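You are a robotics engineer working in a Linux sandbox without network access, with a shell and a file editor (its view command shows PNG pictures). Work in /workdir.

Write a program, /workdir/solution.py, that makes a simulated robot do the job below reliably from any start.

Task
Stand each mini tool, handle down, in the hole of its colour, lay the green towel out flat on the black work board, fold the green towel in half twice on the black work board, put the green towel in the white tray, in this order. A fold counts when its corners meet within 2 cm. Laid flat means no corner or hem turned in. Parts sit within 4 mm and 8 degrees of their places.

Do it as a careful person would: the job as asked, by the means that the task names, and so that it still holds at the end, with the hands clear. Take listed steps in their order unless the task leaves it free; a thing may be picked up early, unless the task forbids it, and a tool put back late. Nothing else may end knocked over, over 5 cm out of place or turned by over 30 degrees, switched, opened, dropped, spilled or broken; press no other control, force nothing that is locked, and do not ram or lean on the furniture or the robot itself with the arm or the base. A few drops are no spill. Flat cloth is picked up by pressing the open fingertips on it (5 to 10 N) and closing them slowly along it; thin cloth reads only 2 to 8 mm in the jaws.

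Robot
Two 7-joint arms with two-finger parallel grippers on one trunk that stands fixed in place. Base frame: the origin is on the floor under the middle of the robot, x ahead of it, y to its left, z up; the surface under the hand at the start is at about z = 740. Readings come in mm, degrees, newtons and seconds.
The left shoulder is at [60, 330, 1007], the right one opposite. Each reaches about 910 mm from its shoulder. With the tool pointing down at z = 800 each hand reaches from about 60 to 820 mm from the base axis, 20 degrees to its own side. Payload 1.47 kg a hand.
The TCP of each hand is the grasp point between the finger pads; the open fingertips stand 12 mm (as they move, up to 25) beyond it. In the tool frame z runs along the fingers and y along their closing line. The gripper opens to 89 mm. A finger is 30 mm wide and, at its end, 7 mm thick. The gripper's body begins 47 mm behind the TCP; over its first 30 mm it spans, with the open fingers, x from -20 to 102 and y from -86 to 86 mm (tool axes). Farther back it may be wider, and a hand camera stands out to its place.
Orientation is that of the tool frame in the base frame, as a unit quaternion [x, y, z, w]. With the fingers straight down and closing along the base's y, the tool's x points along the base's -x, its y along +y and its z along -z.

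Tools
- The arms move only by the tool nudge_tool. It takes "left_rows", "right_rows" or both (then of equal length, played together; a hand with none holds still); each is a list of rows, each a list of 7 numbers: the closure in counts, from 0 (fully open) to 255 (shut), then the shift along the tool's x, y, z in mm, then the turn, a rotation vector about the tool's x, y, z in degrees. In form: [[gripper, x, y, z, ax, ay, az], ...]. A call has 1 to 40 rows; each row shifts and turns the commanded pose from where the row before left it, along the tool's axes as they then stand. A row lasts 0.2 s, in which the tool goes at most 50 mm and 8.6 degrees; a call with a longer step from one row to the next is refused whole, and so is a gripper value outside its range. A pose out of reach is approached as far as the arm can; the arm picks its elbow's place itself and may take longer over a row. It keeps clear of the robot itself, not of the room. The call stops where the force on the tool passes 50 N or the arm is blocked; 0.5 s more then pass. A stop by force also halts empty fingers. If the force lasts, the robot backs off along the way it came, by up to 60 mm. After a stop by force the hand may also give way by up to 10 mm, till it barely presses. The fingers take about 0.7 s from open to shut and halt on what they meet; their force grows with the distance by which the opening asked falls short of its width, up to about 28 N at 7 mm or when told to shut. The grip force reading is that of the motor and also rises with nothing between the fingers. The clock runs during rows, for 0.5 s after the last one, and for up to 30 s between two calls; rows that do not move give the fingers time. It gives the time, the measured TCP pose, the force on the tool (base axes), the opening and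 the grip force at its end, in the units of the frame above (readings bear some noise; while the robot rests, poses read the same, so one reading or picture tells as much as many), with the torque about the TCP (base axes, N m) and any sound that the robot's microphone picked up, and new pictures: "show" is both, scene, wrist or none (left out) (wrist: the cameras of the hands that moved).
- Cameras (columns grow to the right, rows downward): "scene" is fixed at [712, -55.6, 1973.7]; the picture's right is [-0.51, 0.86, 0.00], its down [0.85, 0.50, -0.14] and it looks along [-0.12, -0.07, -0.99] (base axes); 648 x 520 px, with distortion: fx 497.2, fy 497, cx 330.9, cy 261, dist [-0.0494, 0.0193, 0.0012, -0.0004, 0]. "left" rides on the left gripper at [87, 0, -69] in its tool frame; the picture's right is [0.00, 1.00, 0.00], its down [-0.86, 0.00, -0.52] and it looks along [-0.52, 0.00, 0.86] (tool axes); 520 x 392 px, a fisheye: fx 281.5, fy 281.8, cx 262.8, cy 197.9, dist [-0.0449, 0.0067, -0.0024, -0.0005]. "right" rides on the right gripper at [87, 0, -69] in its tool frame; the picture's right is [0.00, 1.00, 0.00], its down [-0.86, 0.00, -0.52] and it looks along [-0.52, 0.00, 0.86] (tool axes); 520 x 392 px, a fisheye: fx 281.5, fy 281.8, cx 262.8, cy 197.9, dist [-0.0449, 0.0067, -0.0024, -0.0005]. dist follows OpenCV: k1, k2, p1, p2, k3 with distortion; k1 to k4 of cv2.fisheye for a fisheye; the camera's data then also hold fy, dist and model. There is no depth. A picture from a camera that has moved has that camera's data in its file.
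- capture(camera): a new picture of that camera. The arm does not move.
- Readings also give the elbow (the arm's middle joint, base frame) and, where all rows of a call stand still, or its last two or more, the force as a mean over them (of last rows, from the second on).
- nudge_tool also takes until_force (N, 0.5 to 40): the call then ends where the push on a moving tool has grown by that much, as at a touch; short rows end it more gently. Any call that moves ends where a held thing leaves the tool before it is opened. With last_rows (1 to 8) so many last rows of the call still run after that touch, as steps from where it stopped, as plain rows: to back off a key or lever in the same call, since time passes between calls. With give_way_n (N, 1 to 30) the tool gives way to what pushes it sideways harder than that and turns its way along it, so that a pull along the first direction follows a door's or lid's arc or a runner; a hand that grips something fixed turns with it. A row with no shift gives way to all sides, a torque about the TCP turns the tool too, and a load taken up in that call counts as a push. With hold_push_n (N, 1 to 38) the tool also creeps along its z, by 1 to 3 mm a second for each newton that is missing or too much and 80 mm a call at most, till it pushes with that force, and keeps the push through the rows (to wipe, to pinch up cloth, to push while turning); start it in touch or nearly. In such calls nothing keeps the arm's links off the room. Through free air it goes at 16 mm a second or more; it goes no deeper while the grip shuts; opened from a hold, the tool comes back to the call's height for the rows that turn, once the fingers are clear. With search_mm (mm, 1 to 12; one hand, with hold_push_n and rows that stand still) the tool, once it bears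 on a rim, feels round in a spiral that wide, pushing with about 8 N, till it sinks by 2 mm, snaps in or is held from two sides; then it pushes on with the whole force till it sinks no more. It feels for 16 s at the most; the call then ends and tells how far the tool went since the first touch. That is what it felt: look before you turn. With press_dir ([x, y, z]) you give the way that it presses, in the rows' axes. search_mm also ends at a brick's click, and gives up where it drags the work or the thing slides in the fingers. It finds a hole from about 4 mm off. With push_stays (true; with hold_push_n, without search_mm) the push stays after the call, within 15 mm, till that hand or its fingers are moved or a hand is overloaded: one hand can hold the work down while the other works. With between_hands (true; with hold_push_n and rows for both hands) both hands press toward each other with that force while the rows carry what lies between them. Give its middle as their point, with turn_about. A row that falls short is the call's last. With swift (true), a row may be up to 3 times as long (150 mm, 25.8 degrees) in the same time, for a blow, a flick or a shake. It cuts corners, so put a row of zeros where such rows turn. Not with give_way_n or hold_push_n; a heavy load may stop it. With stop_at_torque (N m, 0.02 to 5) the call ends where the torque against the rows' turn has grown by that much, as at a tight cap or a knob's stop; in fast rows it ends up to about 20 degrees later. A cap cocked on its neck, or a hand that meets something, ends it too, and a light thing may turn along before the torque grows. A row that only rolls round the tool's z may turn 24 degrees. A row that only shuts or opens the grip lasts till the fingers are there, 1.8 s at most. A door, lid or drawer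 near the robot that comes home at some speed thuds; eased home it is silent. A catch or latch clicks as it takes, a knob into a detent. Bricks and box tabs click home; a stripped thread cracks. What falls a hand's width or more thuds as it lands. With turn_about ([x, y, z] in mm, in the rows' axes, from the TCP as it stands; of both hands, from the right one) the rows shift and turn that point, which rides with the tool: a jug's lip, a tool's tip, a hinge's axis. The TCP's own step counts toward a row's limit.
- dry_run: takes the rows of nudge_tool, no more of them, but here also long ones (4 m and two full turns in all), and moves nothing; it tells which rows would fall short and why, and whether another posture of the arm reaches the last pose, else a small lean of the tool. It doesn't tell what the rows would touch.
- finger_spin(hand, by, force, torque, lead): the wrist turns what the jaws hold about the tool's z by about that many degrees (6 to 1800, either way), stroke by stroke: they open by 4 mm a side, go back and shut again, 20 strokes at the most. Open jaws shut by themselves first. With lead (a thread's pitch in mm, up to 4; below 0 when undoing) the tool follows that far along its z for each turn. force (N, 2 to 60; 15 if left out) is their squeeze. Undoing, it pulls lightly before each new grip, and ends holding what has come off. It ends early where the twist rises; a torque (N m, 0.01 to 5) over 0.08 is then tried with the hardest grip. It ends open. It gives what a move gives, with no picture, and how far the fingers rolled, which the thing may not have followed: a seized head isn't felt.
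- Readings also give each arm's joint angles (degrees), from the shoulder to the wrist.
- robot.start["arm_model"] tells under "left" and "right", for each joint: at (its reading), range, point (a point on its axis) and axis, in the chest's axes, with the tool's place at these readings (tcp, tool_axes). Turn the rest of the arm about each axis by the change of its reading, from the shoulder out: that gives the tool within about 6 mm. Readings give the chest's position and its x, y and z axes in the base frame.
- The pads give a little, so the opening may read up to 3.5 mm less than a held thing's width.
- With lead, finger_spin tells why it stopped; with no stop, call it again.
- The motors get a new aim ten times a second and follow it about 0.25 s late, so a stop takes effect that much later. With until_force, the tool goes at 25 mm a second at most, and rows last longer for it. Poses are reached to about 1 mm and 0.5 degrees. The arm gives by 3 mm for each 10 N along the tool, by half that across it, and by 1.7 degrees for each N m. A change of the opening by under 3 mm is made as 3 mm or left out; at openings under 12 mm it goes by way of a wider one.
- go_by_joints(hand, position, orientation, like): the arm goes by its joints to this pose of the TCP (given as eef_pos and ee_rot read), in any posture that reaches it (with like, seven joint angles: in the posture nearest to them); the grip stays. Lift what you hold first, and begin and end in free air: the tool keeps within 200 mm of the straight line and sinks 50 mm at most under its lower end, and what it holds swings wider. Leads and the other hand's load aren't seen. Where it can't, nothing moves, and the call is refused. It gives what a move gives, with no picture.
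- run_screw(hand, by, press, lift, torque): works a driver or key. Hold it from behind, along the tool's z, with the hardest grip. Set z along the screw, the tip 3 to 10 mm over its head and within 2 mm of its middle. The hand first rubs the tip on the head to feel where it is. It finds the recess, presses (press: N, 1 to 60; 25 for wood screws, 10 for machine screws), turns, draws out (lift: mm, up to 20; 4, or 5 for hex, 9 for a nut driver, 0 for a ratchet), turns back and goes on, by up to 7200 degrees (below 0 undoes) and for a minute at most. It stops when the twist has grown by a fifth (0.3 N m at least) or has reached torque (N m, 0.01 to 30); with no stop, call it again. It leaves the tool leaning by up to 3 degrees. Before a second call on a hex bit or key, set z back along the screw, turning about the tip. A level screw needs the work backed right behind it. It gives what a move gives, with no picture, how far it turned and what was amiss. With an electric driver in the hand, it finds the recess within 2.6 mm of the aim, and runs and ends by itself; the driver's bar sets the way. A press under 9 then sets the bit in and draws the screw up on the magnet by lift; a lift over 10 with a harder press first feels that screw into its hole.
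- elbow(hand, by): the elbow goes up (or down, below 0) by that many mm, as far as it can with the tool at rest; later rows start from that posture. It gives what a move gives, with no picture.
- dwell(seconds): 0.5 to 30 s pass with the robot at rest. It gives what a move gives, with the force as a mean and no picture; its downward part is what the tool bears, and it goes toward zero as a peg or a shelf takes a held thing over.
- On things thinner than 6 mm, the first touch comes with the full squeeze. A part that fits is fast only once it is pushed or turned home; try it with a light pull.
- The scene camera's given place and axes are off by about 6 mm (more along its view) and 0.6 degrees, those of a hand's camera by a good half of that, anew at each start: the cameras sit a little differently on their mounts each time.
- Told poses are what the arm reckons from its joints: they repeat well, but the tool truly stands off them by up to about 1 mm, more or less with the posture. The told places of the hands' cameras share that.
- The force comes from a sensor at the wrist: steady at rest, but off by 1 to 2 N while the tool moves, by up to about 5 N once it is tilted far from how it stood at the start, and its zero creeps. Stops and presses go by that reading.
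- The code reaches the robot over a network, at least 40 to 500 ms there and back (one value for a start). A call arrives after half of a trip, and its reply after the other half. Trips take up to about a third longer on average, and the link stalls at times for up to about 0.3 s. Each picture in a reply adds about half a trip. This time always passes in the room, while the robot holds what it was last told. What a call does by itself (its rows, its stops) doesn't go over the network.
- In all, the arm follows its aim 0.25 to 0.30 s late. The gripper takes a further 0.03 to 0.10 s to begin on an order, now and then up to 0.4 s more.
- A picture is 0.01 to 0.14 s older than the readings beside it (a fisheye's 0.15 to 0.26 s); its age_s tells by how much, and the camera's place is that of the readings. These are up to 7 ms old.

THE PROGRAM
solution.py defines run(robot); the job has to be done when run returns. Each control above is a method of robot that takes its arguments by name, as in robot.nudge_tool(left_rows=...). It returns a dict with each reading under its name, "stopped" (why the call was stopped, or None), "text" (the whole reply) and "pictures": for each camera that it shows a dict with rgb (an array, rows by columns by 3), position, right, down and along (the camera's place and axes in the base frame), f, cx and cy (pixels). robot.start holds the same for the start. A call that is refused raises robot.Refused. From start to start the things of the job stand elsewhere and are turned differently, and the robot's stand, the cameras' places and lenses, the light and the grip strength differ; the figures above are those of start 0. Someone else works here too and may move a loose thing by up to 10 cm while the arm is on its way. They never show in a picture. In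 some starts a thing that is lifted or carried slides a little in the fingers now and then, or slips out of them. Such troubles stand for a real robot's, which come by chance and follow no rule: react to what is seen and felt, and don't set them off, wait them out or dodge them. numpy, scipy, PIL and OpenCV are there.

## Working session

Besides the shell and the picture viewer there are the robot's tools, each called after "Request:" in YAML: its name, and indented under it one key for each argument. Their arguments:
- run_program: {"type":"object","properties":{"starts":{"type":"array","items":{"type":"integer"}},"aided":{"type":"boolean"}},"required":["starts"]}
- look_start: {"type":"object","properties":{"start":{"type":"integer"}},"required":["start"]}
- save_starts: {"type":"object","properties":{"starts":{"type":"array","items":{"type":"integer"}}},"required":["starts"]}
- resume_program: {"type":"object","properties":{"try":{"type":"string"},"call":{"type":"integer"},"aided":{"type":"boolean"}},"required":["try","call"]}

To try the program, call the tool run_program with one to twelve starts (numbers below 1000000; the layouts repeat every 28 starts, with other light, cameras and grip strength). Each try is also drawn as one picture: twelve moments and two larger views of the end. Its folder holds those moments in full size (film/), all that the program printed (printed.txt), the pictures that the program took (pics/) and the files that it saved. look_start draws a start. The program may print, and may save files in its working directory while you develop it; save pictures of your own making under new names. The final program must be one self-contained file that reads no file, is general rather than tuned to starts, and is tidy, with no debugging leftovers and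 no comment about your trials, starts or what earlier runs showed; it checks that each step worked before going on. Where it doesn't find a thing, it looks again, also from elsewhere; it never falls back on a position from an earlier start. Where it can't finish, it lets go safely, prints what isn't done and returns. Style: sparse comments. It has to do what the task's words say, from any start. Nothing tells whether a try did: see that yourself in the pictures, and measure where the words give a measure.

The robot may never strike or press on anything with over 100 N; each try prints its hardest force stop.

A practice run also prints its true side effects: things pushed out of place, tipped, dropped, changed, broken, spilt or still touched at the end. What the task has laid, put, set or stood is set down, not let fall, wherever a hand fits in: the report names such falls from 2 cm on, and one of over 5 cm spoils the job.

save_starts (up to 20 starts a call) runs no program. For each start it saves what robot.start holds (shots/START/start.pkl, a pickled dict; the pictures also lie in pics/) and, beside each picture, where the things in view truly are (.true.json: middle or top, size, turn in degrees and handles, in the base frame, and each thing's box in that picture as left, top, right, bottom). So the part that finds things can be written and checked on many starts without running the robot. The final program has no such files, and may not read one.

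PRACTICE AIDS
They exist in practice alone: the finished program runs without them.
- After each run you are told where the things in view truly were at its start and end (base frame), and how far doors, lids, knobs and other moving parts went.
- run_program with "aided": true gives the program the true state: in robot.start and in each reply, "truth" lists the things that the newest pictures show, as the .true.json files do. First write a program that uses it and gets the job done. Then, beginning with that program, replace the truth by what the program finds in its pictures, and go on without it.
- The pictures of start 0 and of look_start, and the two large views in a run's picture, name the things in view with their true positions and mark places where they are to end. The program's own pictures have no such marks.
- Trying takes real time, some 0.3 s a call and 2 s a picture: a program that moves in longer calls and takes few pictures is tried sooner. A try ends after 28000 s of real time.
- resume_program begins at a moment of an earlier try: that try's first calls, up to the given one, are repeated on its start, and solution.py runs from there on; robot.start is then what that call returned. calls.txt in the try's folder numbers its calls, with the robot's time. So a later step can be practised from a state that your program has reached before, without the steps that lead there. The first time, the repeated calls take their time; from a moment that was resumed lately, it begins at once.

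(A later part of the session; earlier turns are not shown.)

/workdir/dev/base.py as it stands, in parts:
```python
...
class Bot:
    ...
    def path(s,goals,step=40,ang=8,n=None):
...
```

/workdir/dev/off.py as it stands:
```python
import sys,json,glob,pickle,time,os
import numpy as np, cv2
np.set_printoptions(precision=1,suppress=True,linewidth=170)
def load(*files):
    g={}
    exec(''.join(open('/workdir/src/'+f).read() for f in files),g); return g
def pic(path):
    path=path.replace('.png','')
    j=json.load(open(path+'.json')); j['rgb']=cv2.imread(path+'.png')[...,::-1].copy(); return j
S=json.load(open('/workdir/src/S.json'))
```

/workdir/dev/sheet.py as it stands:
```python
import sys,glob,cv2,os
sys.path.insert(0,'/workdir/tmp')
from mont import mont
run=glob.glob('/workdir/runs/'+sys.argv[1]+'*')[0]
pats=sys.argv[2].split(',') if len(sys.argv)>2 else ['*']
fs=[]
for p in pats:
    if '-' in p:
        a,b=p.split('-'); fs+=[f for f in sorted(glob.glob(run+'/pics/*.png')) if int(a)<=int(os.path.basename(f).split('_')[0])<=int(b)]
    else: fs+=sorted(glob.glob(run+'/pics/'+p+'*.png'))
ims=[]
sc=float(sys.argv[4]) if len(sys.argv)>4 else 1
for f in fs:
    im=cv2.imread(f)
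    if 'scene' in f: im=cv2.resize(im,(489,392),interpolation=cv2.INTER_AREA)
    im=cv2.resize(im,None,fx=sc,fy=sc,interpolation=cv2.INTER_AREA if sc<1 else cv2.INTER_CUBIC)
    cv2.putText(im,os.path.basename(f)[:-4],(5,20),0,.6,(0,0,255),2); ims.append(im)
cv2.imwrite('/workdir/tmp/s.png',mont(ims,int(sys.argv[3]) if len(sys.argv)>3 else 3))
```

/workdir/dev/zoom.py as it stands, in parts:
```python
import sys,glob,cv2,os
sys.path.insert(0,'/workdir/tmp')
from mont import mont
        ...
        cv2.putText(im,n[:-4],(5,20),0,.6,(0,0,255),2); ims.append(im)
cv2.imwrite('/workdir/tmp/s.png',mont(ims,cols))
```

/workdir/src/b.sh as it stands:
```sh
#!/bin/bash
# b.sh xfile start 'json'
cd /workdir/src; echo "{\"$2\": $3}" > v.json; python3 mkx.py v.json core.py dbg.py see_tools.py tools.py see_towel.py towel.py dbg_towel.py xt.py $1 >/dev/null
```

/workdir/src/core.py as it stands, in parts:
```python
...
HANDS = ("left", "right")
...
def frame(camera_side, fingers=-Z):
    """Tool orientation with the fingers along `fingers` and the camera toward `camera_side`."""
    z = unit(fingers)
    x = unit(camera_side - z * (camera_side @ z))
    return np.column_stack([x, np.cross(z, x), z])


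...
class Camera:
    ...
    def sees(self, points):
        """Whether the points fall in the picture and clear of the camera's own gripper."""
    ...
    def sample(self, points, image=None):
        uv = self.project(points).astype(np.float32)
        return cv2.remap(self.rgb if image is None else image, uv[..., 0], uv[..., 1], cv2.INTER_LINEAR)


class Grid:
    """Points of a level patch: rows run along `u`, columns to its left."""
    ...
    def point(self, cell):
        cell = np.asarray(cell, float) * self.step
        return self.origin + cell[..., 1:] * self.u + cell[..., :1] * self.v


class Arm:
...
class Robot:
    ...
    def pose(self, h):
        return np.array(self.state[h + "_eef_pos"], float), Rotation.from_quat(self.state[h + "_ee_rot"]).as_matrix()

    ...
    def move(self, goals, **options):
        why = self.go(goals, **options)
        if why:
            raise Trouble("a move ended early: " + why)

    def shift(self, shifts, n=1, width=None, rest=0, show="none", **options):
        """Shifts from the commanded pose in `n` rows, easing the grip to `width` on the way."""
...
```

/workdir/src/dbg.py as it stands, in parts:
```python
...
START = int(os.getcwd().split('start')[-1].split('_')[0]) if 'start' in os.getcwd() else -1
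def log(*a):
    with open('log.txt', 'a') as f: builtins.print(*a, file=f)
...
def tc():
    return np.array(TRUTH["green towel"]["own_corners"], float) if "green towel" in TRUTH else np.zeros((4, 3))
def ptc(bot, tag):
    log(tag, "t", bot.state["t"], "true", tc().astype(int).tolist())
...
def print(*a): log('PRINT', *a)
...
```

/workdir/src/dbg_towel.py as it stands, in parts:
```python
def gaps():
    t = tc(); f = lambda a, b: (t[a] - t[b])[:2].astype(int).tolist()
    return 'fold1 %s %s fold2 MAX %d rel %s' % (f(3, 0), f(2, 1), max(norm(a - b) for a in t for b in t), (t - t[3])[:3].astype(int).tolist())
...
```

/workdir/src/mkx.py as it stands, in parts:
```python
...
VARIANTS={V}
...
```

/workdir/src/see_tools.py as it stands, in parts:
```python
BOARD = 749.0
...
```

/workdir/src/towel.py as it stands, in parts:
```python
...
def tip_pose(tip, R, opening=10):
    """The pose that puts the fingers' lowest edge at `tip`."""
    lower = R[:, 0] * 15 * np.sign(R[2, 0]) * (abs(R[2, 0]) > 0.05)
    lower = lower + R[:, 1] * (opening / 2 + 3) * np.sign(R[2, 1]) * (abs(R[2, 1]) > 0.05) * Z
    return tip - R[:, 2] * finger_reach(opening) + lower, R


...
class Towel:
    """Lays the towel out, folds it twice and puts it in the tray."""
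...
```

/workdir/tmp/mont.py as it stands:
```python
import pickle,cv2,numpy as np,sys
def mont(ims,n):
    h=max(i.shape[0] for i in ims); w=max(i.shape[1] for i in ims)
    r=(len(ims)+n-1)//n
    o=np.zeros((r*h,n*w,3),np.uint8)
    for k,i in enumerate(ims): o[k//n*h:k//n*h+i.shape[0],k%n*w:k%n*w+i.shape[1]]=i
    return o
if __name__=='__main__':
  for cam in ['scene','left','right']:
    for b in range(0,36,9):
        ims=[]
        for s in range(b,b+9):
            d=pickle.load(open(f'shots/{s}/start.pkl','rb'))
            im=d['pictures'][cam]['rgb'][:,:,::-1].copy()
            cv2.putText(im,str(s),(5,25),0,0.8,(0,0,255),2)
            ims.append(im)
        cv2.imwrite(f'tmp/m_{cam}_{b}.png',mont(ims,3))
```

```bash
cd /workdir; for s in 112 113 114 115 116 117 122 124 125 128; do echo == $s; awk '/GAP1/{p=1} /GAP2/{p=0} p' runs/034_start$s/log.txt | grep -E "overhang|up t|raised \{|laid|look" | tail -5 | sed -E "s/array//g; s/ +/ /g; s/centre.*true/true/; s/'//g" | cut -c1-200; done
```

```text
== 112
 overhang [10.3 10.4] edge 445.1 t 135.6 true [[741, 19, 752], [442, 15, 753], [435, 10, 750], [734, 14, 750]]
 up t 155.4 true [[743, 20, 752], [472, 11, 795], [471, 8, 794], [737, 15, 750]]
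 raised {left: ([617.6, 6.2, 751. ]), right: ([ 619.6, -149. , 751. ])} t 158.8 true [[614, 24, 752], [459, 10, 952], [458, 7, 951], [607, 19, 750]]
 laid t 164.2 true [[633, 23, 752], [597, 26, 777], [596, 22, 776], [625, 18, 750]]
 look t 178.3 true [[632, 24], [647, 26], [625, 24], [624, 19]] err [ -62.1 -101.1]
== 113
 overhang [10. 11.] edge 444.5 t 121.2 true [[739, 16, 751], [439, 2, 754], [436, 9, 750], [736, 11, 750]]
 up t 140.8 true [[741, 16, 751], [470, 1, 795], [469, 8, 794], [738, 12, 750]]
 raised {left: ([615.5, 0.9, 751. ]), right: ([ 617.9, -161.6, 751. ])} t 144.2 true [[612, 20, 751], [457, -1, 952], [456, 6, 951], [610, 15, 750]]
 laid t 149.7 true [[625, 17, 752], [595, 12, 777], [594, 19, 776], [622, 13, 750]]
 look t 163.6 true [[624, 17], [647, 6], [615, 19], [622, 13]] err [ -70.6 -100.7]
== 114
 overhang [13.1 13.1] edge 444.7 t 145.4 true [[733, 15, 751], [434, 8, 754], [431, 5, 750], [731, 8, 750]]
 up t 168.6 true [[736, 16, 751], [468, 4, 795], [467, 2, 791], [734, 8, 750]]
 raised {left: ([607.9, 3. , 751. ]), right: ([ 611.9, -151.4, 751. ])} t 172.6 true [[607, 21, 751], [453, 4, 954], [452, 2, 950], [605, 13, 750]]
 laid t 178.5 true [[612, 20, 750], [590, 20, 780], [589, 18, 775], [609, 13, 750]]
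 look t 195.6 true [[611, 23], [615, 24], [605, 17], [608, 15]] err [ -65.2 -100.1]
== 115
 overhang [12.2 13.2] edge 444.6 t 176.9 true [[734, -33, 751], [435, -44, 754], [432, -49, 750], [732, -43, 750]]
 up t 198.4 true [[736, -33, 751], [467, -48, 796], [466, -53, 793], [733, -43, 750]]
 raised {left: ([609.1, -51.2, 751. ]), right: ([ 614.4, -204.3, 751. ])} t 202.2 true [[605, -29, 751], [452, -48, 954], [451, -53, 951], [603, -39, 750]]
 laid t 208.0 true [[615, -31, 750], [590, -38, 780], [590, -43, 775], [610, -40, 750]]
 look t 225.5 true [[613, -28], [615, -35], [605, -42], [609, -38]] err [ -70.6 -104. ]
== 116
 overhang [9.7 9.7] edge 445.7 t 143.4 true [[740, 17, 751], [440, 8, 754], [436, 4, 750], [735, 9, 750]]
 up t 166.8 true [[741, 17, 751], [470, 7, 795], [469, 2, 794], [736, 10, 750]]
 raised {left: ([618.8, 1.9, 751. ]), right: ([ 622.6, -155.4, 751. ])} t 170.8 true [[614, 23, 751], [455, 6, 952], [454, 2, 950], [610, 15, 750]]
 laid t 176.6 true [[629, 21, 751], [599, 18, 777], [599, 13, 776], [624, 13, 750]]
 look t 192.7 true [[630, 21], [653, 19], [635, 15], [625, 14]] err [ -60. -102.5]
== 117
 overhang [11. 11.] edge 444.1 t 135.4 true [[739, 117, 751], [440, 109, 754], [437, 103, 750], [735, 108, 750]]
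 up t 157.1 true [[739, 118, 751], [470, 105, 797], [469, 103, 794], [736, 108, 750]]
 raised {left: ([613.7, 108.7, 751. ]), right: ([620.2, -48.5, 751. ])} t 160.7 true [[608, 126, 751], [454, 104, 953], [453, 101, 951], [605, 116, 750]]
 laid t 166.2 true [[623, 127, 751], [594, 125, 778], [593, 122, 774], [617, 117, 750]]
 look t 180.8 true [[623, 127], [618, 128], [608, 125], [618, 117]] err [ -68.4 -104.6]
== 122
 overhang [12.6 12.6] edge 445.6 t 127.1 true [[734, 17, 751], [435, 8, 754], [431, 2, 750], [730, 8, 750]]
 up t 148.8 true [[738, 17, 751], [468, 4, 795], [467, -2, 793], [735, 8, 750]]
 raised {left: ([607.1, 3.6, 751. ]), right: ([ 614.2, -148.1, 751. ])} t 152.3 true [[603, 24, 751], [453, 3, 954], [452, -2, 951], [601, 15, 750]]
 laid t 157.8 true [[618, 25, 751], [588, 19, 779], [587, 14, 777], [613, 16, 750]]
 look t 172.4 true [[618, 26], [636, 25], [613, 14], [613, 17]] err [ -58. -101.4]
== 124
 overhang [10.1 10.1] edge 446.8 t 130.0 true [[738, -83, 750], [439, -94, 754], [436, -98, 750], [736, -96, 750]]
 up t 149.9 true [[740, -82, 750], [472, -96, 793], [472, -100, 794], [738, -95, 750]]
 raised {left: ([ 616.7, -104.2, 751. ]), right: ([ 613.3, -257.8, 751. ])} t 153.4 true [[614, -83, 750], [458, -98, 950], [458, -102, 951], [612, -96, 750]]
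 laid t 158.9 true [[646, -88, 750], [596, -84, 776], [596, -88, 777], [642, -101, 750]]
 look t 173.9 true [[646, -89], [649, -87], [575, -91], [642, -102]] err [-52.8 -90.6]
== 125
 overhang [ 8.4 10.4] edge 444.6 t 139.1 true [[740, 16, 751], [444, 12, 753], [433, -1, 750], [730, 7, 750]]
 up t 160.3 true [[741, 17, 751], [469, 7, 799], [469, -4, 792], [731, 8, 750]]
 raised {left: ([605.4, 10.1, 751. ]), right: ([ 612.6, -147.2, 751. ])} t 164.1 true [[601, 29, 751], [454, 6, 955], [454, -5, 948], [592, 19, 750]]
 laid t 169.8 true [[618, 26, 751], [588, 25, 782], [588, 14, 775], [606, 18, 750]]
 look t 185.1 true [[619, 27], [614, 28], [600, 19], [606, 18]] err [ -71.8 -101.4]
== 128
 overhang [13. 13.9] edge 445.9 t 151.7 true [[735, -81, 751], [435, -88, 754], [432, -93, 750], [732, -90, 750]]
 up t 171.9 true [[738, -80, 751], [469, -92, 793], [468, -97, 792], [735, -89, 750]]
 raised {left: ([ 613. , -103.4, 751. ]), right: ([ 612.7, -253.4, 751. ])} t 175.4 true [[609, -83, 751], [455, -94, 951], [455, -99, 949], [606, -92, 750]]
 laid t 180.9 true [[612, -83, 750], [593, -85, 777], [592, -90, 773], [608, -92, 750]]
 look t 195.4 true [[610, -82], [617, -85], [609, -89], [607, -91]] err [ -62.4 -102.5]
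```

```bash
cd /workdir; cat > dev/f2.py <<'E'
# f2.py RUN starts... : per start the wrist pictures of one hand around fold 2
import sys,glob,cv2,os
sys.path.insert(0,'/workdir/tmp')
from mont import mont
run=sys.argv[1]; hand=sys.argv[2]; a,b=map(int,sys.argv[3].split(':')); ims=[]
for s in sys.argv[4:]:
    fs=sorted(glob.glob('/workdir/runs/%s_start%s/pics/*_left.png'%(run,s)))
    fs=fs[a:b or None]
    for f in fs:
        f=f.replace('left',hand)
        im=cv2.imread(f); im=cv2.resize(im,None,fx=.75,fy=.75,interpolation=cv2.INTER_AREA)
        im=(255*(im/255.)**.8).astype('uint8')
        cv2.putText(im,s+' '+os.path.basename(f)[:-4],(5,20),0,.6,(0,0,255),2); ims.append(im)
cv2.imwrite('/workdir/tmp/s.png',mont(ims,len(fs)))
E
python3 dev/f2.py 034 left -4:0 112 116 122 124 128
```

```text
(no output)
```

View /workdir/tmp/s.png

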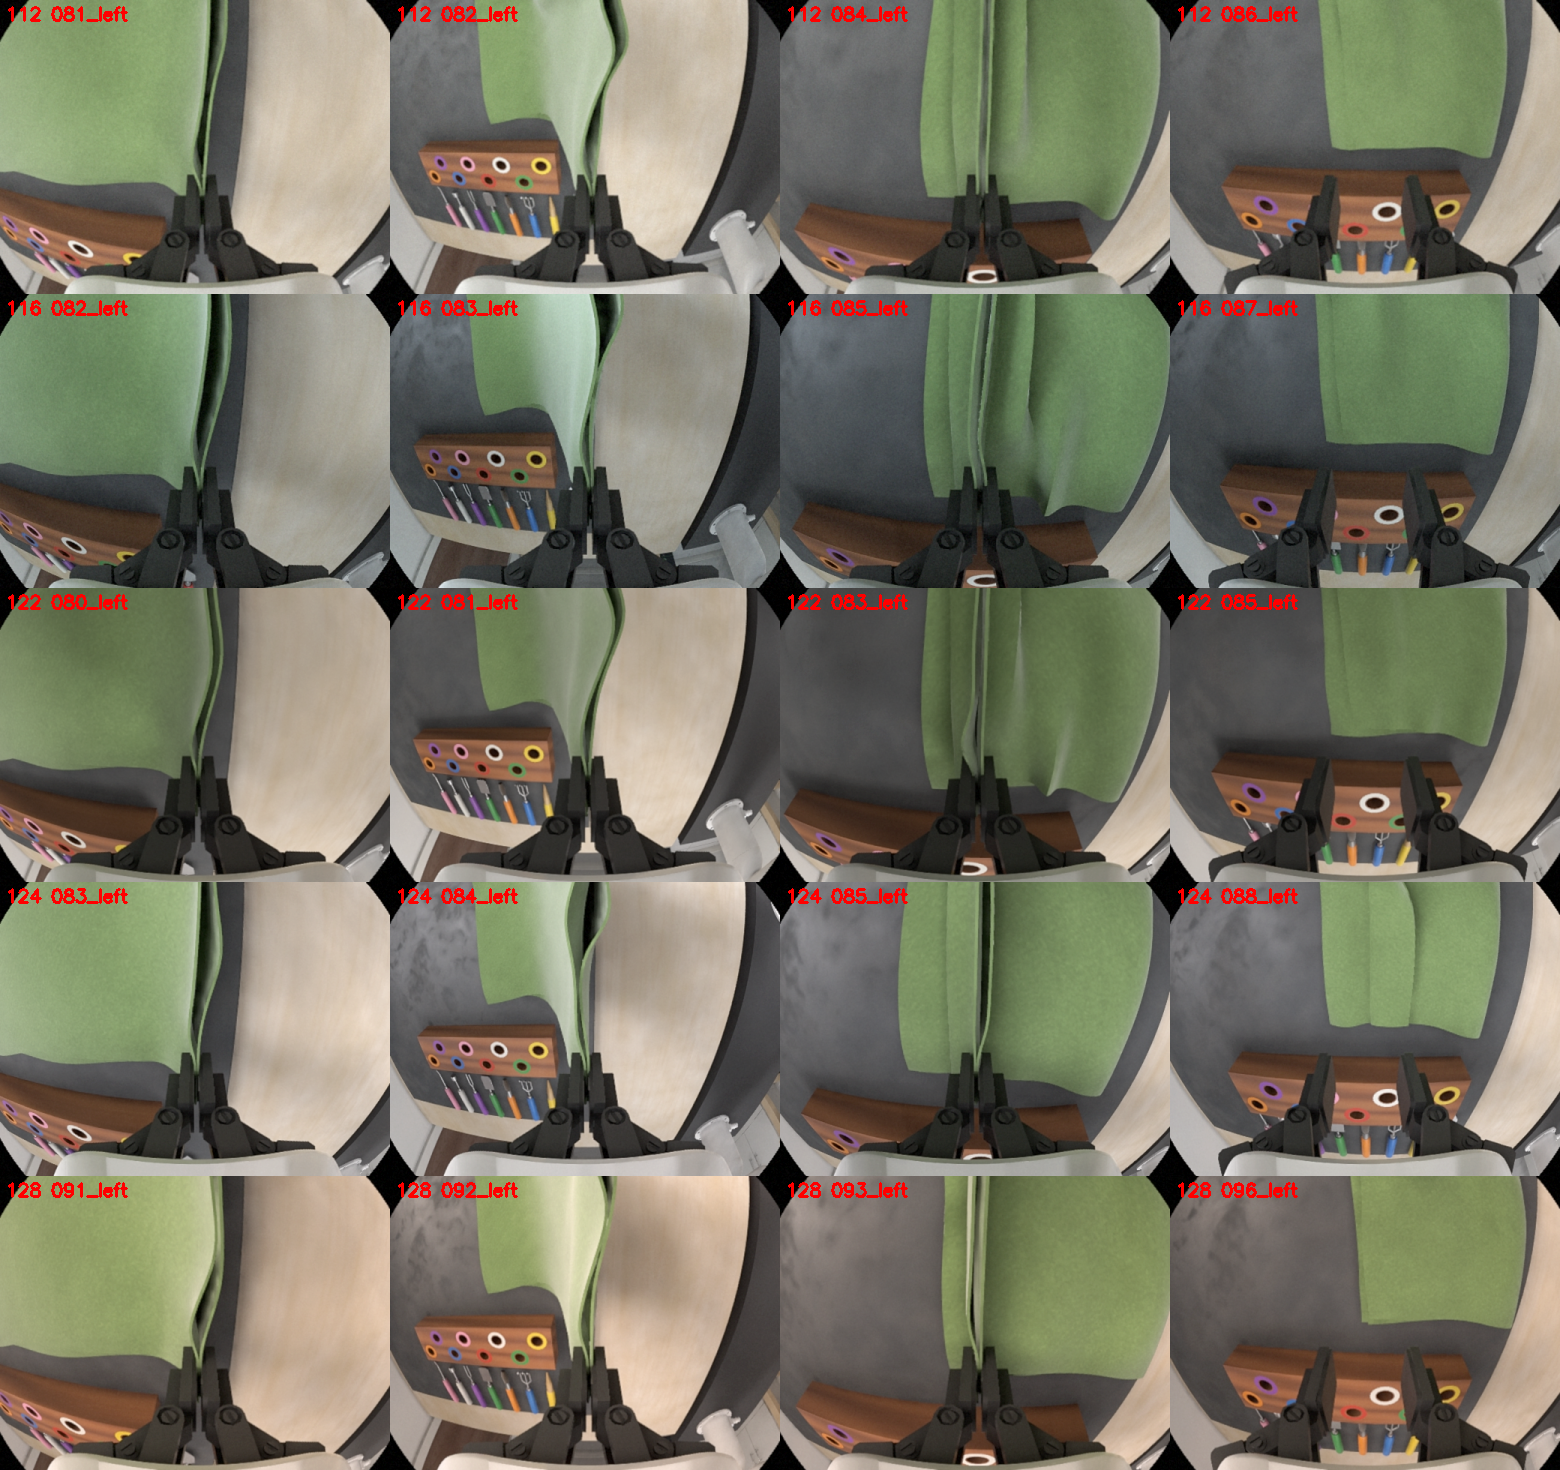

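```bash
cd /workdir; cat src/r.sh; grep -n "153.4\|149.9" runs/034_start124/calls.txt; grep -n "158.8\|155.4" runs/034_start112/calls.txt; grep survey runs/034_start1*/log.txt | cut -c1-200 | head -3; cat > src/x15.py <<'E'

def run(robot):
    V = VARIANTS[START]; bot = Robot(robot); T = Towel(bot, None)
    for h in HANDS: bot.asked[h] = 0
    t = tc(); far = t[3][0] + 2; R = frame(-Y)
    ys = {h: bot.pose(h)[0][1] + V.get('dy', 10) for h in HANDS}
    log(V); ptc(bot, 'begin')
    for back, up in V['path']:
        if V.get('track'): far = tc()[3][0] + 2
        bot.move({h: [tip_pose(np.array([far - back, ys[h], BOARD + up]), R)] for h in HANDS}, step=V.get('step', 14), look=True)
        ptc(bot, '%s %s' % (back, up))
    bot.shift({h: X * V.get('adv', 22) for h in HANDS}, 4, width=V.get('rel', 40), rest=2)
    bot.shift({h: Z * 70 - X * 8 for h in HANDS}, 6, rest=3, show="wrist")
    log(gaps())
E
src/b.sh x15.py 124 '{"path":[[145,160],[126,135],[106,115],[86,95],[72,50],[44,22],[19,9]]}'
```

```text
#!/bin/bash
cd /workdir; for r in "$@"; do cat runs/${r}_start*/log.txt | sed -E "s/p\[[^]]*\] F\[[^]]*\] //g; s/'//g; s/ +/ /g; s/, 7[0-9][0-9]\]/]/g; s/ true//" | grep -vE "^ File|Traceback"; done
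62:62 149.9 s nudge_tool
63:63 153.4 s nudge_tool
60:60 155.4 s nudge_tool
61:61 158.8 s nudge_tool
runs/034_start112/log.txt:survey t 35.4 [639.6  93.7 789. ] 0.06 true [640.0, 93.0, 769.0] 0.0 err [-0.5 -1.4 -6.6 -0.  -0.3 -0.1] [ 1.9  1.  -5.5 -0.1  0.1  0. ] missing []
runs/034_start113/log.txt:survey t 33.5 [639.2  93.  789. ] -0.13 true [640.0, 93.0, 769.0] 0.0 err [-1.7  2.5  5.8 -0.   0.2  0.1] [-0.4 -0.5  6.9  0.1 -0.1  0.5] missing [3]
runs/034_start114/log.txt:survey t 37.1 [640.1  93.1 789. ] 0.57 true [640.0, 93.0, 769.0] 0.0 err [ 0.7 -2.5  1.7  0.7  0.   0.3] [ 0.8  1.1 -7.4 -0.   0.2 -0.2] missing []
```

Request:
resume_program:
  try: "034_start124"
  call: 63
  aided: true

```text
start 124: the program ran to its end; ended at 171 s after 9 calls; force stops 0; side effects: none; picture: runs/035_start124/film.png
truly, at the start (base frame, mm): mini trowel middle [485.0, 130.0, 756.0], turned 179.0 degrees; mini dibber middle [529.0, 134.0, 756.0], turned 179.0 degrees; mini rake middle [573.0, 132.0, 758.0], turned 179.0 degrees; mini brush middle [617.0, 136.0, 756.0], turned 178.0 degrees; mini spade middle [661.0, 134.0, 756.0], turned 179.0 degrees; mini lifter middle [705.0, 133.0, 756.0], turned 179.0 degrees; mini tamper middle [749.0, 138.0, 756.0], turned 179.0 degrees; mini pick middle [793.0, 132.0, 756.0], turned 180.0 degrees; green towel middle [725.0, -255.0, 750.0], its own corners [[531.0, -73.0, 750.0], [492.0, -370.0, 752.0], [911.0, -429.0, 750.0], [949.0, -132.0, 750.0]], 100% lying open; black work board top [725.0, -235.0, 749.0], turned -90.0 degrees; tray top [625.0, -560.0, 753.0], turned -90.0 degrees; tool block middle [640.0, -7.0, 769.0], turned 0.0 degrees
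truly, at the end (base frame, mm): mini dibber middle [529.0, 134.0, 756.0], turned 179.0 degrees; mini rake middle [573.0, 132.0, 758.0], turned 179.0 degrees; mini brush middle [617.0, 136.0, 756.0], turned 178.0 degrees; mini spade middle [661.0, 134.0, 756.0], turned 179.0 degrees; mini lifter middle [705.0, 133.0, 756.0], turned 179.0 degrees; mini tamper middle [749.0, 138.0, 756.0], turned 179.0 degrees; mini pick middle [793.0, 132.0, 756.0], turned 180.0 degrees; green towel middle [545.0, -186.0, 753.0], its own corners [[622.0, -82.0, 751.0], [618.0, -88.0, 753.0], [611.0, -91.0, 755.0], [619.0, -95.0, 750.0]], 27% lying open; black work board top [725.0, -235.0, 749.0], turned -90.0 degrees; tray top [625.0, -560.0, 753.0], turned -90.0 degrees; tool block middle [640.0, -7.0, 769.0], turned 0.0 degrees; black work board middle [725.0, -235.0, 744.0], turned -90.0 degrees; white tray middle [625.0, -560.0, 764.0], turned -90.0 degrees
truly, parts that move: light switch rocker turns from -7 (shut) to 7 (open) degrees: 7 at the start, 7 to 7 on the way, 7 at the end
```

```bash
cd /workdir; cat runs/035*/log.txt; python3 dev/sheet.py 035 '*_left' 4 0.75
```

```text
{'path': [[145, 160], [126, 135], [106, 115], [86, 95], [72, 50], [44, 22], [19, 9]], 's': -100}
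begin t 153.4 true [[614, -83, 750], [458, -98, 950], [458, -102, 951], [612, -96, 750]]
145 160 t 155.3 true [[621, -83, 750], [470, -86, 925], [469, -90, 926], [617, -96, 750]]
126 135 t 157.2 true [[621, -83, 750], [488, -86, 900], [488, -90, 901], [617, -96, 750]]
106 115 t 158.9 true [[621, -83, 750], [508, -87, 880], [507, -91, 881], [617, -96, 750]]
86 95 t 160.8 true [[621, -83, 750], [529, -87, 860], [528, -91, 861], [617, -96, 750]]
72 50 t 162.9 true [[621, -83, 750], [543, -87, 815], [542, -91, 816], [617, -96, 750]]
44 22 t 164.8 true [[621, -83, 750], [570, -87, 787], [569, -91, 787], [617, -96, 750]]
19 9 t 166.6 true [[622, -82, 751], [595, -87, 773], [595, -91, 774], [619, -95, 750]]
fold1 [-3, -13] [-7, -3] fold2 MAX 14 rel [[3, 13, 1], [-1, 7, 3], [-8, 4, 5]]
```

View /workdir/tmp/s.png

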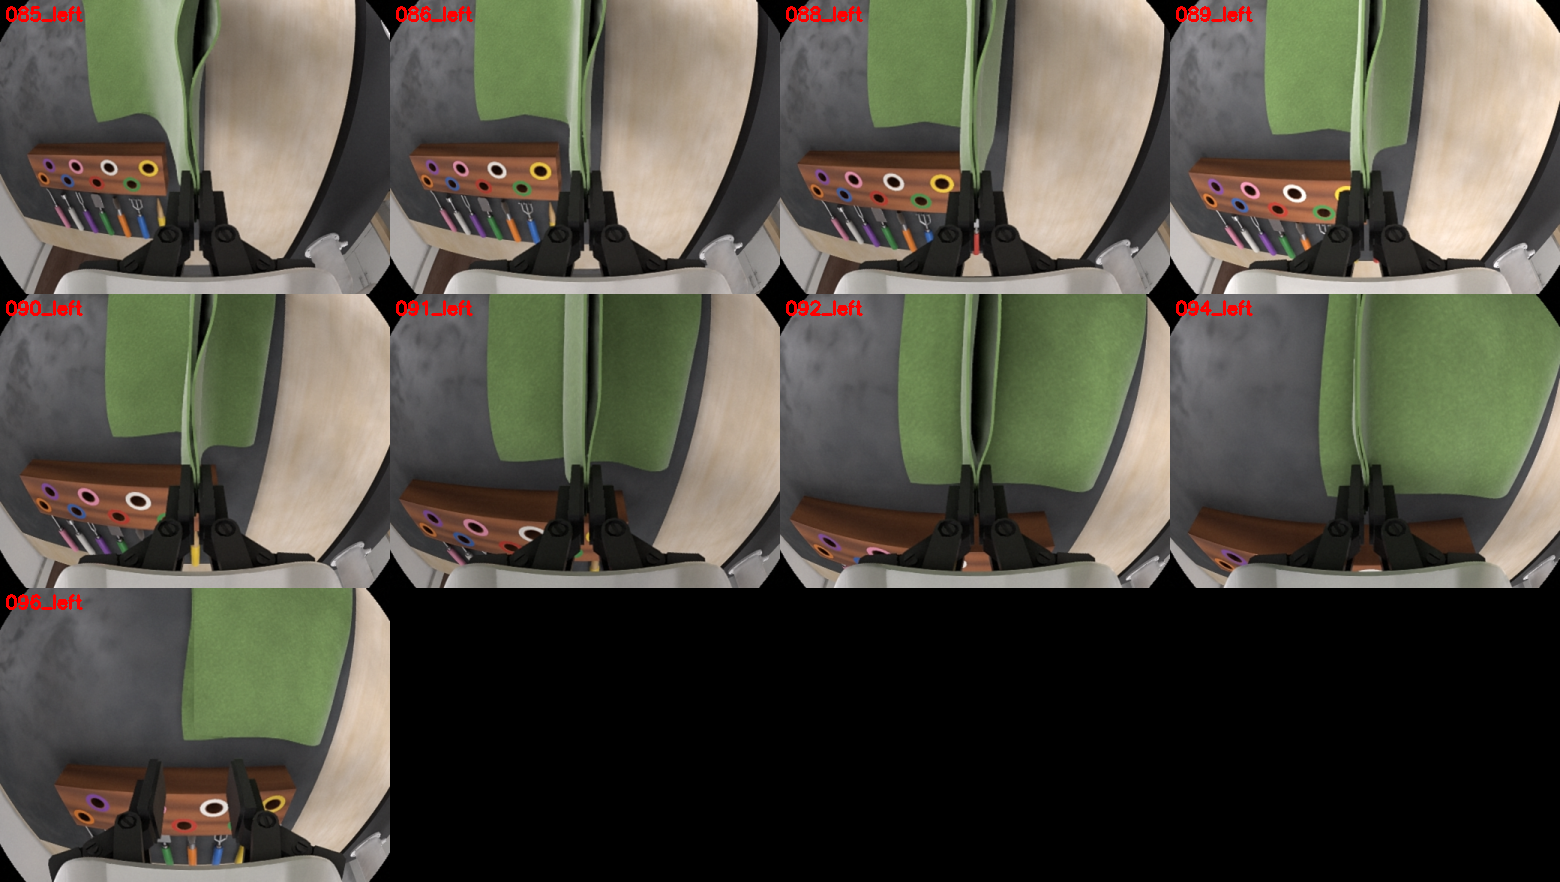

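```bash
cd /workdir; cat > dev/f3.py <<'E'
# f3.py RUN a:b starts... : per start the last right pictures
import sys,glob,cv2,os
sys.path.insert(0,'/workdir/tmp')
from mont import mont
run=sys.argv[1]; idx=[int(i) for i in sys.argv[2].split(',')]; cols=int(sys.argv[3]); ims=[]
for s in sys.argv[4:]:
    fs=sorted(glob.glob('/workdir/runs/%s_start%s/pics/*_right.png'%(run,s)))
    for f in [fs[i] for i in idx]:
        im=cv2.imread(f)[20:330,90:440]; im=cv2.resize(im,None,fx=.75,fy=.75,interpolation=cv2.INTER_AREA)
        im=(255*(im/255.)**.8).astype('uint8')
        cv2.putText(im,s+' '+os.path.basename(f)[:-4],(5,20),0,.5,(0,0,255),2); ims.append(im)
cv2.imwrite('/workdir/tmp/s.png',mont(ims,cols))
E
python3 dev/f3.py 034 -4,-3,-2,-1 8 112 113 114 115 116 117 122 124 125 128; for s in 112 113 114 115 116 117 122 124 125 128; do echo == $s; awk '/GAP2/{p=1} p' runs/034_start$s/log.txt | grep -E "overhang|up t|over t|laid|look" | tail -5 | sed -E "s/array//g; s/ +/ /g; s/centre.*true/true/; s/'//g; s/err.*//; s/ t [0-9.]+ true//" | cut -c1-200; done
```

```text
== 112
 overhang [14.7] edge 445.0 [[436, -109, 752], [435, -95, 750], [434, -117, 758], [440, -117, 750]]
 up [[458, -110, 798], [457, -96, 800], [478, -125, 802], [458, -118, 793]]
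 over [[748, -389, 1006], [744, -376, 1007], [759, -398, 1009], [746, -397, 999]]
 laid [[550, -390, 780], [553, -373, 783], [568, -399, 782], [547, -397, 773]]
 look [[532, -387], [536, -370], [535, -393], [533, -395]] 
== 113
 overhang [11.9] edge 443.5 [[431, -114, 751], [440, -91, 750], [429, -123, 753], [435, -116, 749]]
 up [[439, -114, 752], [445, -89, 750], [461, -123, 796], [441, -115, 750]]
 over [[597, -337, 770], [599, -339, 756], [742, -412, 998], [697, -404, 758]]
 laid [[596, -308, 750], [602, -319, 750], [554, -409, 776], [606, -388, 757]]
 look [[596, -308], [601, -319], [531, -425], [605, -385]] 
== 114
 overhang [13.6] edge 446.8 [[433, -100, 751], [432, -96, 753], [437, -107, 755], [440, -103, 750]]
 up [[449, -105, 792], [461, -94, 801], [467, -105, 802], [454, -130, 760]]
 over [[736, -392, 995], [747, -382, 1006], [752, -393, 1007], [735, -422, 971]]
 laid [[547, -388, 770], [549, -383, 781], [558, -394, 781], [545, -410, 754]]
 look [[534, -388], [530, -383], [532, -396], [545, -409]] 
== 115
 overhang [13.8] edge 443.9 [[425, -147, 750], [431, -146, 753], [436, -157, 755], [435, -151, 749]]
 up [[456, -147, 808], [468, -143, 808], [472, -154, 808], [453, -154, 791]]
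 over [[729, -436, 1011], [755, -431, 1016], [754, -441, 1015], [728, -445, 994]]
 laid [[546, -432, 791], [549, -430, 790], [555, -440, 790], [539, -442, 772]]
 look [[518, -435], [524, -431], [527, -443], [530, -439]] 
== 116
 overhang [18.6] edge 444.7 [[426, -118, 749], [429, -95, 750], [430, -114, 756], [433, -123, 748]]
 up [[452, -125, 781], [446, -102, 795], [459, -114, 803], [445, -123, 750]]
 over [[739, -408, 986], [730, -387, 1006], [743, -397, 1007], [732, -442, 817]]
 laid [[543, -404, 762], [537, -383, 780], [551, -393, 786], [666, -461, 754]]
 look [[525, -399], [522, -376], [525, -397], [664, -462]] 
== 117
 overhang [18.4] edge 443.8 [[427, 5, 750], [425, -1, 752], [429, -10, 754], [437, -1, 749]]
 up [[443, 0, 793], [457, -1, 811], [464, -10, 808], [443, -5, 784]]
 over [[737, -287, 1001], [746, -290, 1020], [753, -298, 1017], [737, -293, 993]]
 laid [[540, -288, 770], [548, -290, 788], [562, -298, 786], [536, -296, 755]]
 look [[530, -285], [520, -287], [524, -299], [535, -289]] 
== 122
 overhang [19.6] edge 445.2 [[427, -115, 750], [428, -97, 749], [435, -118, 757], [436, -120, 749]]
 up [[462, -115, 800], [462, -96, 804], [464, -117, 802], [462, -120, 791]]
 over [[746, -394, 1005], [747, -375, 1009], [748, -395, 1008], [747, -398, 996]]
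 laid [[553, -393, 779], [549, -374, 783], [555, -394, 781], [552, -397, 769]]
 look [[532, -392], [531, -372], [532, -394], [535, -398]] 
== 124
 overhang [23.7] edge 445.3 [[423, -204, 749], [421, -201, 750], [427, -275, 759], [436, -207, 749]]
 up [[460, -222, 809], [463, -206, 806], [479, -270, 812], [462, -212, 791]]
 over [[740, -505, 1000], [743, -489, 998], [751, -558, 1003], [744, -495, 983]]
 laid [[562, -500, 789], [565, -484, 787], [578, -549, 791], [563, -491, 771]]
 look [[525, -489], [528, -482], [535, -555], [543, -490]] 
== 125
 overhang [23.8] edge 445.0 [[425, -92, 749], [424, -97, 751], [431, -111, 754], [433, -105, 749]]
 up [[464, -88, 797], [465, -98, 813], [472, -109, 811], [462, -106, 790]]
 over [[734, -379, 991], [739, -389, 1009], [750, -399, 1007], [737, -398, 988]]
 laid [[550, -377, 775], [555, -387, 793], [565, -397, 790], [553, -396, 770]]
 look [[538, -375], [527, -385], [528, -400], [540, -391]] 
== 128
 overhang [23.3] edge 446.6 [[422, -201, 743], [423, -196, 750], [426, -204, 753], [430, -205, 744]]
 up [[445, -196, 803], [437, -200, 811], [450, -207, 819], [444, -219, 775]]
 over [[731, -485, 1001], [732, -488, 1015], [742, -490, 1009], [736, -496, 992]]
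 laid [[549, -484, 783], [554, -489, 800], [561, -491, 793], [551, -494, 768]]
 look [[534, -480], [522, -486], [525, -496], [542, -490]] 
```

View /workdir/tmp/s.png

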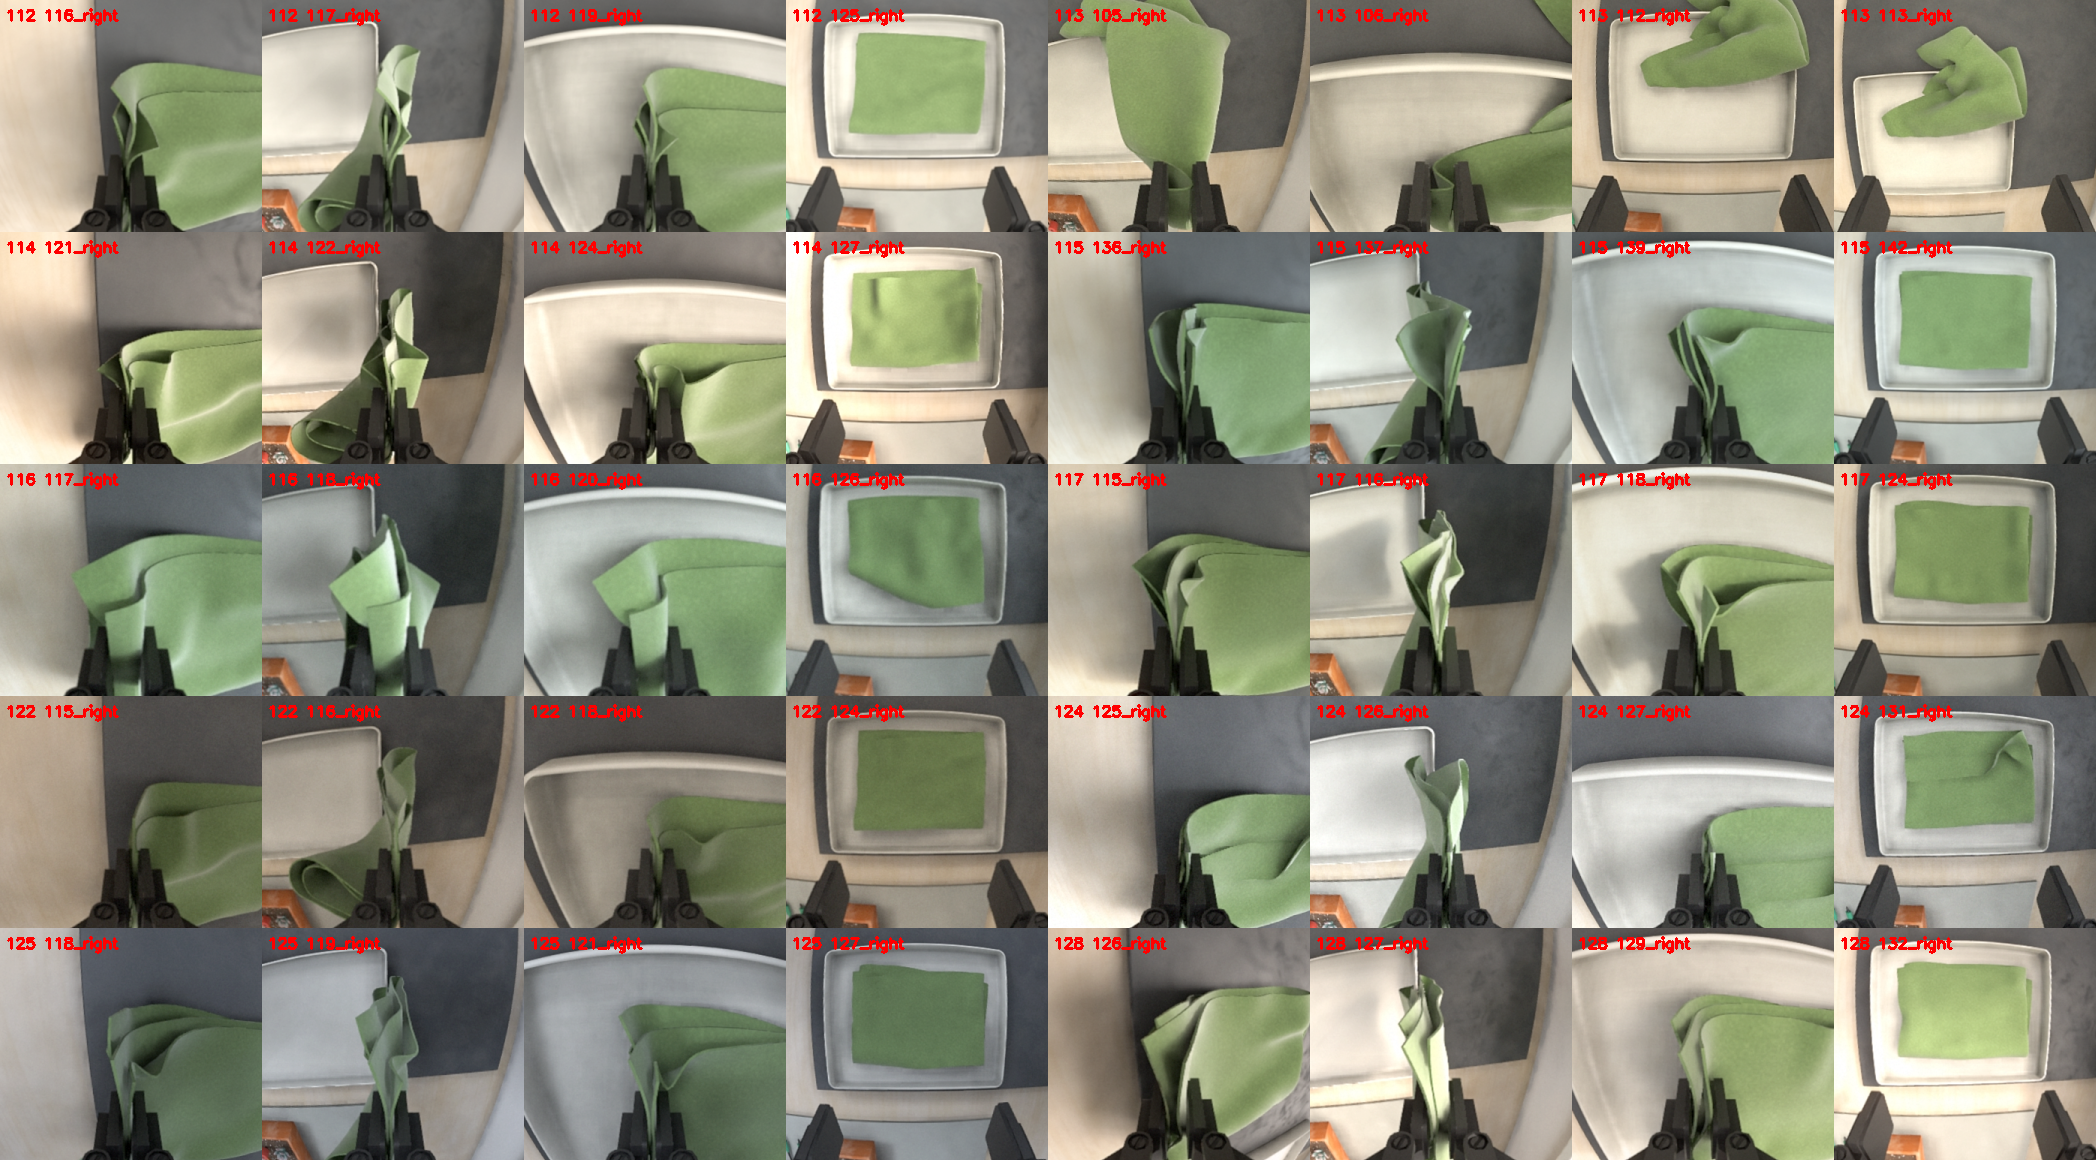

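```bash
cd /workdir; cat dev/ik_scoop.py | head -40; cat > tmp/te.py <<'E'
import sys; sys.path.insert(0,'/workdir/dev')
from off import *
g=load('core.py','see_tools.py','tools.py','see_towel.py'); globals().update({k:v for k,v in g.items() if not k.startswith('__')})
for f in ['034_start112/pics/0??_right','034_start117/pics/0??_right','034_start128/pics/0??_right']:
  for p in sorted(glob.glob('/workdir/runs/'+f+'.png'))[3:9]:
    cam=Camera(pic(p),88.7)
    grid=Grid([300,-150,740],140,100,2)
    L=np.log(cam.sample(grid.points).astype(np.float32).min(-1)+10); ok=cam.sees(grid.points)
    pr=(np.clip(L[3:]-L[:-3],0,.7)*ok[3:]*ok[:-3]).sum(1)
    print(p[-30:],cam.pos,pr.max().round(),grid.point([0,pr.argmax()+1.5])[0])
st=pickle.load(open('/workdir/shots/0/start.pkl','rb'))
print(st['arm_model']['right']['range'])
arm=Arm(st,'right'); print(arm.points, arm.tcp)
E
python3 tmp/te.py
```

```text
from off import *
g=load('core.py'); globals().update({k:v for k,v in g.items() if not k.startswith('__')})
st=pickle.load(open('/workdir/shots/1/start.pkl','rb'))
arms={h:Arm(st,h) for h in HANDS}
print(arms['left'].limits.T)
rng=np.random.default_rng(0)
def sols(h,p,R,n=40):
    A=arms[h]; out=[]
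    for _ in range(n):
        q=rng.uniform(np.maximum(A.limits[:,0],-180),np.minimum(A.limits[:,1],180))
        q,e=A.solve(q,p,R,60)
        if e<1: out.append(q)
    return out
for h,ys in (('left',(10,-90,-190,-290)),('right',(10,-140,-290))):
  for y in ys:
    for side in (1,-1):
        e=math.radians(33); z=np.array([math.cos(e),0,-math.sin(e)])
        R=frame(side*Y,z); p=np.array([455,y,775.])
        A=arms[h]
        res=[]
        for q7 in (-150,-60,60,150):
            tr,m=A.follow([*UPRIGHT,q7],[(p,R)])
            if m<1: res.append(tr[-1])
        if res:
            q=min(res,key=lambda q:abs(q[6])); pts=A.forward(q)[2]
            print(h,y,'cam',side,q.round(),'elbow',pts[3].round(),'wrist',pts[5].round())
        else: print(h,y,'cam',side,'none',len(sols(h,p,R)))
34_start112/pics/018_right.png [ 400.5 -292.2 1089.4] 18.0 187.000000000113
34_start112/pics/019_right.png [ 639.3 -143.2 1180. ] 71.0 189.00000000011102
34_start112/pics/021_right.png [ 627.  -408.9 1157.8] 1.0 281.000000000019
34_start112/pics/033_right.png [ 657.8 -111.5 1180. ] 71.0 189.00000000011102
34_start112/pics/035_right.png [ 643.7 -147.8 1219.4] 71.0 189.00000000011102
34_start112/pics/044_right.png [ 669.5 -184.7  860.7] 0.0 163.000000000137
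34_start117/pics/017_right.png [ 400.6 -292.3 1088.5] 19.0 181.000000000119
34_start117/pics/019_right.png [ 639.9  -43.4 1179.7] 71.0 179.00000000012102
34_start117/pics/021_right.png [ 638.8 -310.6 1159.3] 56.0 181.000000000119
34_start117/pics/033_right.png [ 636.8  -10.8 1178.1] 71.0 179.00000000012102
34_start117/pics/034_right.png [ 643.8  -50.4 1219. ] 71.0 177.000000000123
34_start117/pics/044_right.png [669.5 -85.3 860.6] 1.0 420.999999999879
34_start128/pics/018_right.png [ 400.  -293.5 1090.1] 16.0 189.00000000011102
34_start128/pics/021_right.png [ 640.6 -243.  1179.1] 71.0 189.00000000011102
34_start128/pics/022_right.png [ 602.6 -499.1 1158.7] 0.0 163.000000000137
34_start128/pics/034_right.png [ 658.9 -216.4 1179.5] 71.0 191.000000000109
34_start128/pics/046_right.png [ 672.8 -240.4 1180.4] 71.0 191.000000000109
34_start128/pics/056_right.png [ 602.5 -288.6  861.3] 0.0 163.000000000137
[[-175.0, 175.0], [-116.0, 118.0], [-175.0, 175.0], [-3.0, 181.0], [-175.0, 175.0], [-95.0, 178.0], [-175.0, 175.0]]
[[  60.1 -329.8 1007.2]
 [  60.1 -329.8 1007.2]
 [  31.  -489.6 1251. ]
 [  74.1 -467.1 1271. ]
 [ 355.9 -258.9 1293.6]
 [ 355.9 -258.9 1293.6]
 [ 412.8 -208.3 1196.6]] [ 412.9 -208.4 1046.8]
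```

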